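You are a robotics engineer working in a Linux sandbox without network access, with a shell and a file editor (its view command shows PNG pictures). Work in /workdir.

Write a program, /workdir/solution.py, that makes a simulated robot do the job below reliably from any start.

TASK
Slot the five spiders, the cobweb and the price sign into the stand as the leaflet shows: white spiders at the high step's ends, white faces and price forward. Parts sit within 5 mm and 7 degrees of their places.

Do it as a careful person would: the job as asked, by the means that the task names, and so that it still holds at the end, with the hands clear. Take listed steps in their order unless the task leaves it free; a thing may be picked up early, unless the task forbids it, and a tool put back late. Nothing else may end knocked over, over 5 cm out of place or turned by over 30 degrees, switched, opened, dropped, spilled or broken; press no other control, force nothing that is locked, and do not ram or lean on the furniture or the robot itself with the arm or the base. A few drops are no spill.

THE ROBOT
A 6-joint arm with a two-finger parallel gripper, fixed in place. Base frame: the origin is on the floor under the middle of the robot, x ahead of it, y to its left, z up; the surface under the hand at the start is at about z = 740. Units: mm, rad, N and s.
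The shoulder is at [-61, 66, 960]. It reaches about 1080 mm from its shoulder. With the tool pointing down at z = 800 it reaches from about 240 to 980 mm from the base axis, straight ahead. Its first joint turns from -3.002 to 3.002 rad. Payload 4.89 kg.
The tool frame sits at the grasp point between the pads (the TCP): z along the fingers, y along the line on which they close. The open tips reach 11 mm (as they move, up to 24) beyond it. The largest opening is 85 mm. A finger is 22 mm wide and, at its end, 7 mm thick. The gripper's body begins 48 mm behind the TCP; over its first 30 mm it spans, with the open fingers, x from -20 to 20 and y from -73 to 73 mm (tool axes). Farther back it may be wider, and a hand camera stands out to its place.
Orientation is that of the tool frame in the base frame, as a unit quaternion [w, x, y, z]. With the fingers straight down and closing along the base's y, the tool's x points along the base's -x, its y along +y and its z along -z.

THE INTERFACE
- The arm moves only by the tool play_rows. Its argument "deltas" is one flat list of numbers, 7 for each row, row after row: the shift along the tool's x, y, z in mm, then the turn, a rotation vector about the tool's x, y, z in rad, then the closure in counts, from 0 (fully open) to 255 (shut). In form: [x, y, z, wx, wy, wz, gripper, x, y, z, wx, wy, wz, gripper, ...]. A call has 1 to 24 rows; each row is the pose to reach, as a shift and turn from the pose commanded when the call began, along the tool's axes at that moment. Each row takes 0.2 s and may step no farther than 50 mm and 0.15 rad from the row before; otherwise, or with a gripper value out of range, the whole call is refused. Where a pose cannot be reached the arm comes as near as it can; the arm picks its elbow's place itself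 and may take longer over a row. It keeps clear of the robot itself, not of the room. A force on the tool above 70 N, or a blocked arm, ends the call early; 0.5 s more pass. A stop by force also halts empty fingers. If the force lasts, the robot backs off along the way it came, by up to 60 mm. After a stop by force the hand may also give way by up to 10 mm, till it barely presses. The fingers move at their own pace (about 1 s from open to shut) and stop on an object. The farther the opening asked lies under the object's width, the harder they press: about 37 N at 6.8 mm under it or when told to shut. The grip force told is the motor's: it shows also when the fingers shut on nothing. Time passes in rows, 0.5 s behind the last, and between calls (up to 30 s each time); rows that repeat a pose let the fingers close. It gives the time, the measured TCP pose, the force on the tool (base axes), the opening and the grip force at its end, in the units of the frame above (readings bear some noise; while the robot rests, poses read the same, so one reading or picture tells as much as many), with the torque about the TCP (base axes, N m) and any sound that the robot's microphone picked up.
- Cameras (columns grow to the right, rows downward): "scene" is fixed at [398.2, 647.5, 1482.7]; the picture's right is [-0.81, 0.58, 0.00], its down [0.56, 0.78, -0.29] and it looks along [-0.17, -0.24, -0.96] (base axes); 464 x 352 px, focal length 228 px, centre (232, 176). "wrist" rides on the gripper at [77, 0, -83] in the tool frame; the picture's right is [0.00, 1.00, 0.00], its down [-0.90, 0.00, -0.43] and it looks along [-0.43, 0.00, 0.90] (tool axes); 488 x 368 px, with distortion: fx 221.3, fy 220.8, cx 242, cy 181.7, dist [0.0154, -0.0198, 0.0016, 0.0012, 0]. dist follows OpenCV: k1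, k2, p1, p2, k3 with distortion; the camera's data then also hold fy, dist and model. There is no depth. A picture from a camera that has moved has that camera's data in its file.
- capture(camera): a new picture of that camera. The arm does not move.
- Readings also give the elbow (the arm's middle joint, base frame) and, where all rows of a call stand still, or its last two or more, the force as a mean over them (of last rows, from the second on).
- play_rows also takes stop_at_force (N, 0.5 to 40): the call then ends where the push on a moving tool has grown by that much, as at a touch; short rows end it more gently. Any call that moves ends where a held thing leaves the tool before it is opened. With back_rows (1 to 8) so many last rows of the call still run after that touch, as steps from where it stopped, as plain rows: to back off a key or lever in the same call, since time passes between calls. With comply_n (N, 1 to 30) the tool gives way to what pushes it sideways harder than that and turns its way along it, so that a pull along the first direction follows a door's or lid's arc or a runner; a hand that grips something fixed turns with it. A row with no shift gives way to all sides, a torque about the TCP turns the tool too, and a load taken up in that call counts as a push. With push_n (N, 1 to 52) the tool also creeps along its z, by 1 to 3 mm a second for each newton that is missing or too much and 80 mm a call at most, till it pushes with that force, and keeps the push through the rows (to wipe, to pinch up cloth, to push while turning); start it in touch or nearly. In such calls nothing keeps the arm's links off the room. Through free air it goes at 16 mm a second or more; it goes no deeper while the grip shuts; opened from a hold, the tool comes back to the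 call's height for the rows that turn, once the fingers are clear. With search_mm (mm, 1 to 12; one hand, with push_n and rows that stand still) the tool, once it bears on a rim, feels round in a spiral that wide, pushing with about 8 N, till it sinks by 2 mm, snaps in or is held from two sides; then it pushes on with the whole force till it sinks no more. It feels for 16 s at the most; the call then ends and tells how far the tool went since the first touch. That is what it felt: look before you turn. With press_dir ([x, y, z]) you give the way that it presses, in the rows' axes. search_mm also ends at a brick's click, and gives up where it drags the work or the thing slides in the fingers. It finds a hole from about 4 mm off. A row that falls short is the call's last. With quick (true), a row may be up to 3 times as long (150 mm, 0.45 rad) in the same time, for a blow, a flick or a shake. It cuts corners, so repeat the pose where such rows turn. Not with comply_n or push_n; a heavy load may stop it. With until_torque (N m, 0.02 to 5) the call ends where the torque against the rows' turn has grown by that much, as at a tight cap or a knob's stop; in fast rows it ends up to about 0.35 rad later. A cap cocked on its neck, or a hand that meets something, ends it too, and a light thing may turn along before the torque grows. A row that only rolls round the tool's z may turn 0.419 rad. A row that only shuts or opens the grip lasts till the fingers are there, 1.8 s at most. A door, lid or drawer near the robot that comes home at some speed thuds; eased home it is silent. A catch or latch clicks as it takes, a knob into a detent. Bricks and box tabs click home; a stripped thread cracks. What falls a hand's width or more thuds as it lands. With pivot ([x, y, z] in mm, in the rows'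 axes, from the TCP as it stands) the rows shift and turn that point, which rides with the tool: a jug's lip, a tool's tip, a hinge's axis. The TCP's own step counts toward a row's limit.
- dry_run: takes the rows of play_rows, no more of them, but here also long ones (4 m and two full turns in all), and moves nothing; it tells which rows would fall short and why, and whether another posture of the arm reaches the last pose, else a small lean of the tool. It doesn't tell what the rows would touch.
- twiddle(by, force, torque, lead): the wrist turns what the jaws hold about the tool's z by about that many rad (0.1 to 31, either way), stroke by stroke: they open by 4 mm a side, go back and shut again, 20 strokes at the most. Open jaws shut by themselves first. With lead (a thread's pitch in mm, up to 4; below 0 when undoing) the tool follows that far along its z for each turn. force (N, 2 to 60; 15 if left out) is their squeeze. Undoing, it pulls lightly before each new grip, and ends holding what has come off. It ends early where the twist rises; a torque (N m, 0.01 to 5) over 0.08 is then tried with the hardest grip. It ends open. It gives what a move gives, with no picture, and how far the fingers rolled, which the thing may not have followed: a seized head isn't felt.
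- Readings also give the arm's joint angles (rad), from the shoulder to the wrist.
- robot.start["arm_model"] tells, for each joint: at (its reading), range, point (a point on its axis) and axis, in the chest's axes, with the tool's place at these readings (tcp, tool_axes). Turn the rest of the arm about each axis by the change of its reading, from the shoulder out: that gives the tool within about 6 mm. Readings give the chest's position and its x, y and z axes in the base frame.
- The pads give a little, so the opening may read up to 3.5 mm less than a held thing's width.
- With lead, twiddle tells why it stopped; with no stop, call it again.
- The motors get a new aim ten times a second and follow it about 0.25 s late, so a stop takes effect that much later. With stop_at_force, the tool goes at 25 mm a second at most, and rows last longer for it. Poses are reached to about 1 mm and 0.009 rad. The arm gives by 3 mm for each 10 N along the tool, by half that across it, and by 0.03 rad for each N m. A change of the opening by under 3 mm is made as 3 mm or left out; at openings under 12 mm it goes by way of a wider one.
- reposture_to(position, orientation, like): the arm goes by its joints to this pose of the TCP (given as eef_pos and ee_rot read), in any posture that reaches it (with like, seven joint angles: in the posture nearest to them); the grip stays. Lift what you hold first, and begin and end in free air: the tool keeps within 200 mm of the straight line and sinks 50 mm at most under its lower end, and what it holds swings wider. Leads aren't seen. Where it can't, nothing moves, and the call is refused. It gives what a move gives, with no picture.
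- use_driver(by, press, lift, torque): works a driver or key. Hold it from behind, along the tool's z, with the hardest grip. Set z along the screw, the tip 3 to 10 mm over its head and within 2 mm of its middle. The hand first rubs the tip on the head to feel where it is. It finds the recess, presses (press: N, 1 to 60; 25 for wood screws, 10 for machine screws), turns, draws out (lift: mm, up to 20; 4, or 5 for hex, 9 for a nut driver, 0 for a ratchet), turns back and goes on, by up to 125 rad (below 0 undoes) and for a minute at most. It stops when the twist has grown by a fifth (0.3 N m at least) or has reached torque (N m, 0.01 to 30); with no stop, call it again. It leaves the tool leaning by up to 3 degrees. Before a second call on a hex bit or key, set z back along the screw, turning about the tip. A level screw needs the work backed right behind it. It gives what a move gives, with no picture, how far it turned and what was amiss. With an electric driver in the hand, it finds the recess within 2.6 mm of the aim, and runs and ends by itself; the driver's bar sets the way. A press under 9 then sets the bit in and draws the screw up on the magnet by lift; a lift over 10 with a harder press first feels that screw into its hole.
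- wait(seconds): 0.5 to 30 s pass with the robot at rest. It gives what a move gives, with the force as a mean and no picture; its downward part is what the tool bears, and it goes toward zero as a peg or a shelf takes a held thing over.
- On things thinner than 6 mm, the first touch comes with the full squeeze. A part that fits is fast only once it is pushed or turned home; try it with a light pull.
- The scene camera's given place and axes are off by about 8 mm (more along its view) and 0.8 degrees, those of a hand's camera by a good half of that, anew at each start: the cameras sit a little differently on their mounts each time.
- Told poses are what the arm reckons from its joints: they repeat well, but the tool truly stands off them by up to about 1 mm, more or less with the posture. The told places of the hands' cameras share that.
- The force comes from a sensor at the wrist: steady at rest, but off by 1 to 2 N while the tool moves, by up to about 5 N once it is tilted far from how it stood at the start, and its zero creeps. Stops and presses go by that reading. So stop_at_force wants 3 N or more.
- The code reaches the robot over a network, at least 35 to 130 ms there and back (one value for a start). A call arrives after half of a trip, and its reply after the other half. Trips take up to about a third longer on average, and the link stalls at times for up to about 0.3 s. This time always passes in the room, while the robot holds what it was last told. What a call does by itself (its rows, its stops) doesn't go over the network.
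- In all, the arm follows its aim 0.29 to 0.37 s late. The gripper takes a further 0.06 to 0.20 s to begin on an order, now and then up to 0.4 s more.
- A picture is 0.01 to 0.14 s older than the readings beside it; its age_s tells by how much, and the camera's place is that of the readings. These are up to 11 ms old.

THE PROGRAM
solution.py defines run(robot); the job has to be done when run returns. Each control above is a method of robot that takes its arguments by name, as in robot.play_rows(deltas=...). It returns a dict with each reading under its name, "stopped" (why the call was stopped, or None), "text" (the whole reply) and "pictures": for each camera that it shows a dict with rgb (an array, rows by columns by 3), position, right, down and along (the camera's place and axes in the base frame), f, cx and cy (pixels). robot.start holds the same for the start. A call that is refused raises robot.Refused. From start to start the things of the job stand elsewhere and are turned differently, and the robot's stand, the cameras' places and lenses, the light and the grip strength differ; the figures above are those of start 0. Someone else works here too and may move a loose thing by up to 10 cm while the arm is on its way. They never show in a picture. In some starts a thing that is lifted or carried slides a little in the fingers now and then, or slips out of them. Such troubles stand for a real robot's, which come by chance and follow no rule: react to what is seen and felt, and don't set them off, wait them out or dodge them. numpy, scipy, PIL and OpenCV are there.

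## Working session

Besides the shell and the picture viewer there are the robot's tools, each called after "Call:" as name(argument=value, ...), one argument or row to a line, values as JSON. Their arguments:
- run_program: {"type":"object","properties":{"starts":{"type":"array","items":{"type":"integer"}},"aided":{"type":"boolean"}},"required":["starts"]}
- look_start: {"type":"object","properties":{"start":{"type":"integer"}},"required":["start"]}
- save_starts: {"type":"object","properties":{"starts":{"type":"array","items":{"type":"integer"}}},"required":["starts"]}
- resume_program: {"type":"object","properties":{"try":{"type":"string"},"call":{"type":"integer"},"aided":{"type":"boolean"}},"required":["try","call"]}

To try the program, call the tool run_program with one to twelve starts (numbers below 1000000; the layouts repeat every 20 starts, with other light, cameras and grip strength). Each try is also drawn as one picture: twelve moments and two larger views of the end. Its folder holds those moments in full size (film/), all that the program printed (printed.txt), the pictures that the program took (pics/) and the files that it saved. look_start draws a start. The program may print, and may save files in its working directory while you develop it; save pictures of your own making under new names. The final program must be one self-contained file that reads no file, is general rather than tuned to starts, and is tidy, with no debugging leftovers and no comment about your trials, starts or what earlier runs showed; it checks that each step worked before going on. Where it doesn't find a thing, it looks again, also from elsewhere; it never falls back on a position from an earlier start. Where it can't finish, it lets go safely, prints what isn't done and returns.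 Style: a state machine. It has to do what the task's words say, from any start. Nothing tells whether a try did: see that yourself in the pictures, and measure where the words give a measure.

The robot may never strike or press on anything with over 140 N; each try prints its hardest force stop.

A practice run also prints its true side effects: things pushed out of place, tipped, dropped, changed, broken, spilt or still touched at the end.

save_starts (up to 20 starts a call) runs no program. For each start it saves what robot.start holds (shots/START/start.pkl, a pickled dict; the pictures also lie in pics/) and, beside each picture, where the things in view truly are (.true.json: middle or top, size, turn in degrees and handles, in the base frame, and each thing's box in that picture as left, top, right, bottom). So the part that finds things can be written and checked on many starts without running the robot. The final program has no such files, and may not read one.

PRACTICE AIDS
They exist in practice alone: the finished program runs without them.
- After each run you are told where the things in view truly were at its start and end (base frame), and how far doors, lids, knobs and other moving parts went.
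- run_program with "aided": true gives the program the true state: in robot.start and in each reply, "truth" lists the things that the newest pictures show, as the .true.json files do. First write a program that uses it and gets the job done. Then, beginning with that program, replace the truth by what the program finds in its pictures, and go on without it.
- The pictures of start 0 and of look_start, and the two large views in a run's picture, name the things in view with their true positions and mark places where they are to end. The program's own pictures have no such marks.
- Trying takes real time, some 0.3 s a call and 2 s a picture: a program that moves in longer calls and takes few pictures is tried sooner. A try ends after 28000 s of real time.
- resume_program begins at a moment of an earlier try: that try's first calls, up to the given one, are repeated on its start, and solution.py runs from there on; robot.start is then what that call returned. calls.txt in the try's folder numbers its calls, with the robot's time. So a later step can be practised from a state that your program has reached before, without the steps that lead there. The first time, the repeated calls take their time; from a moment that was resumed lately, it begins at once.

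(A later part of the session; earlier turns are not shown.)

View /workdir/runs/076_start1096/film.png

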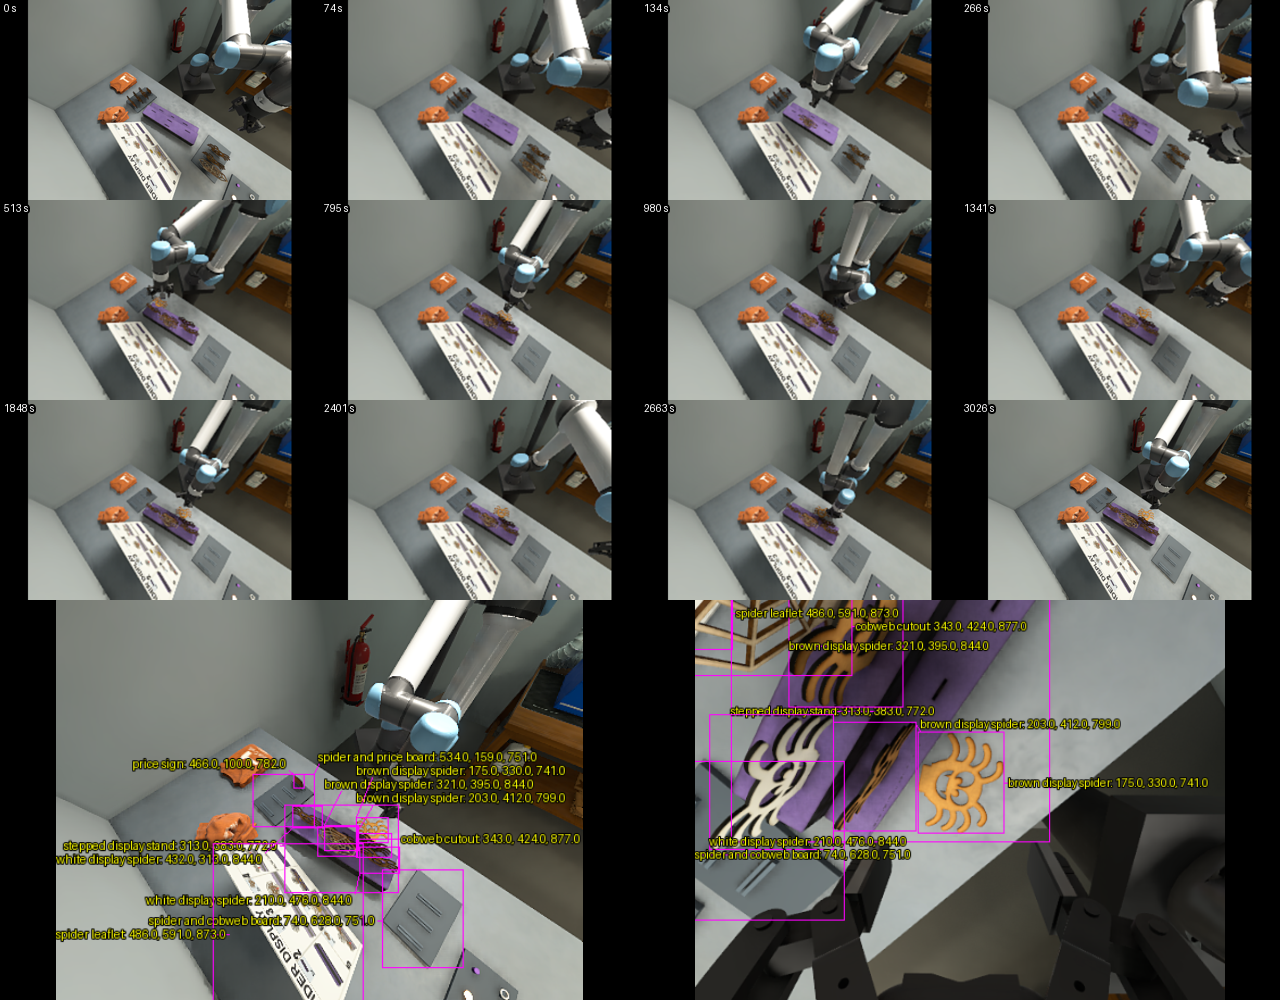

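View /workdir/runs/076_start1099/film.png

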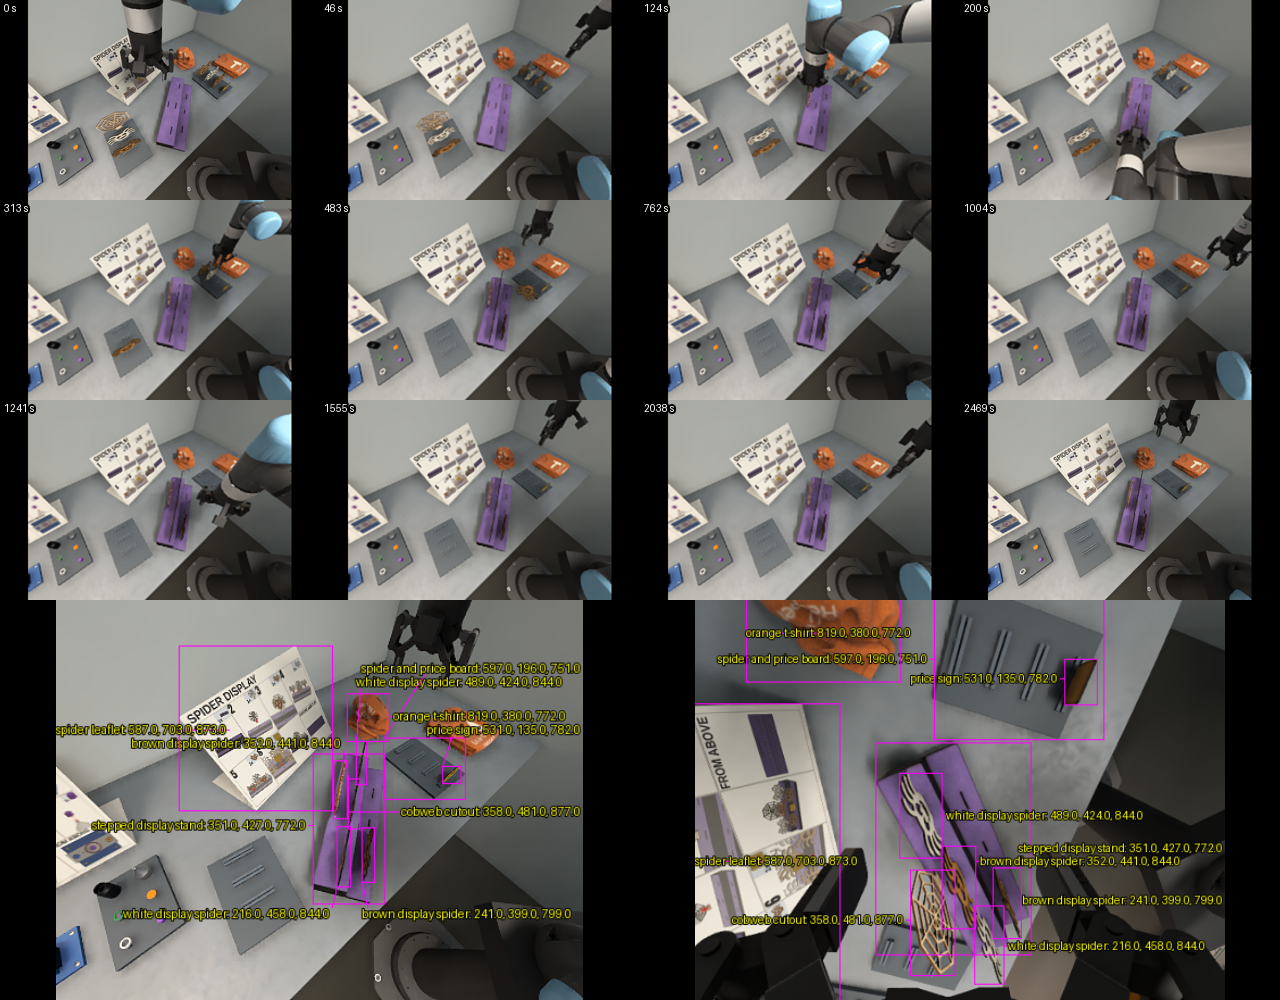

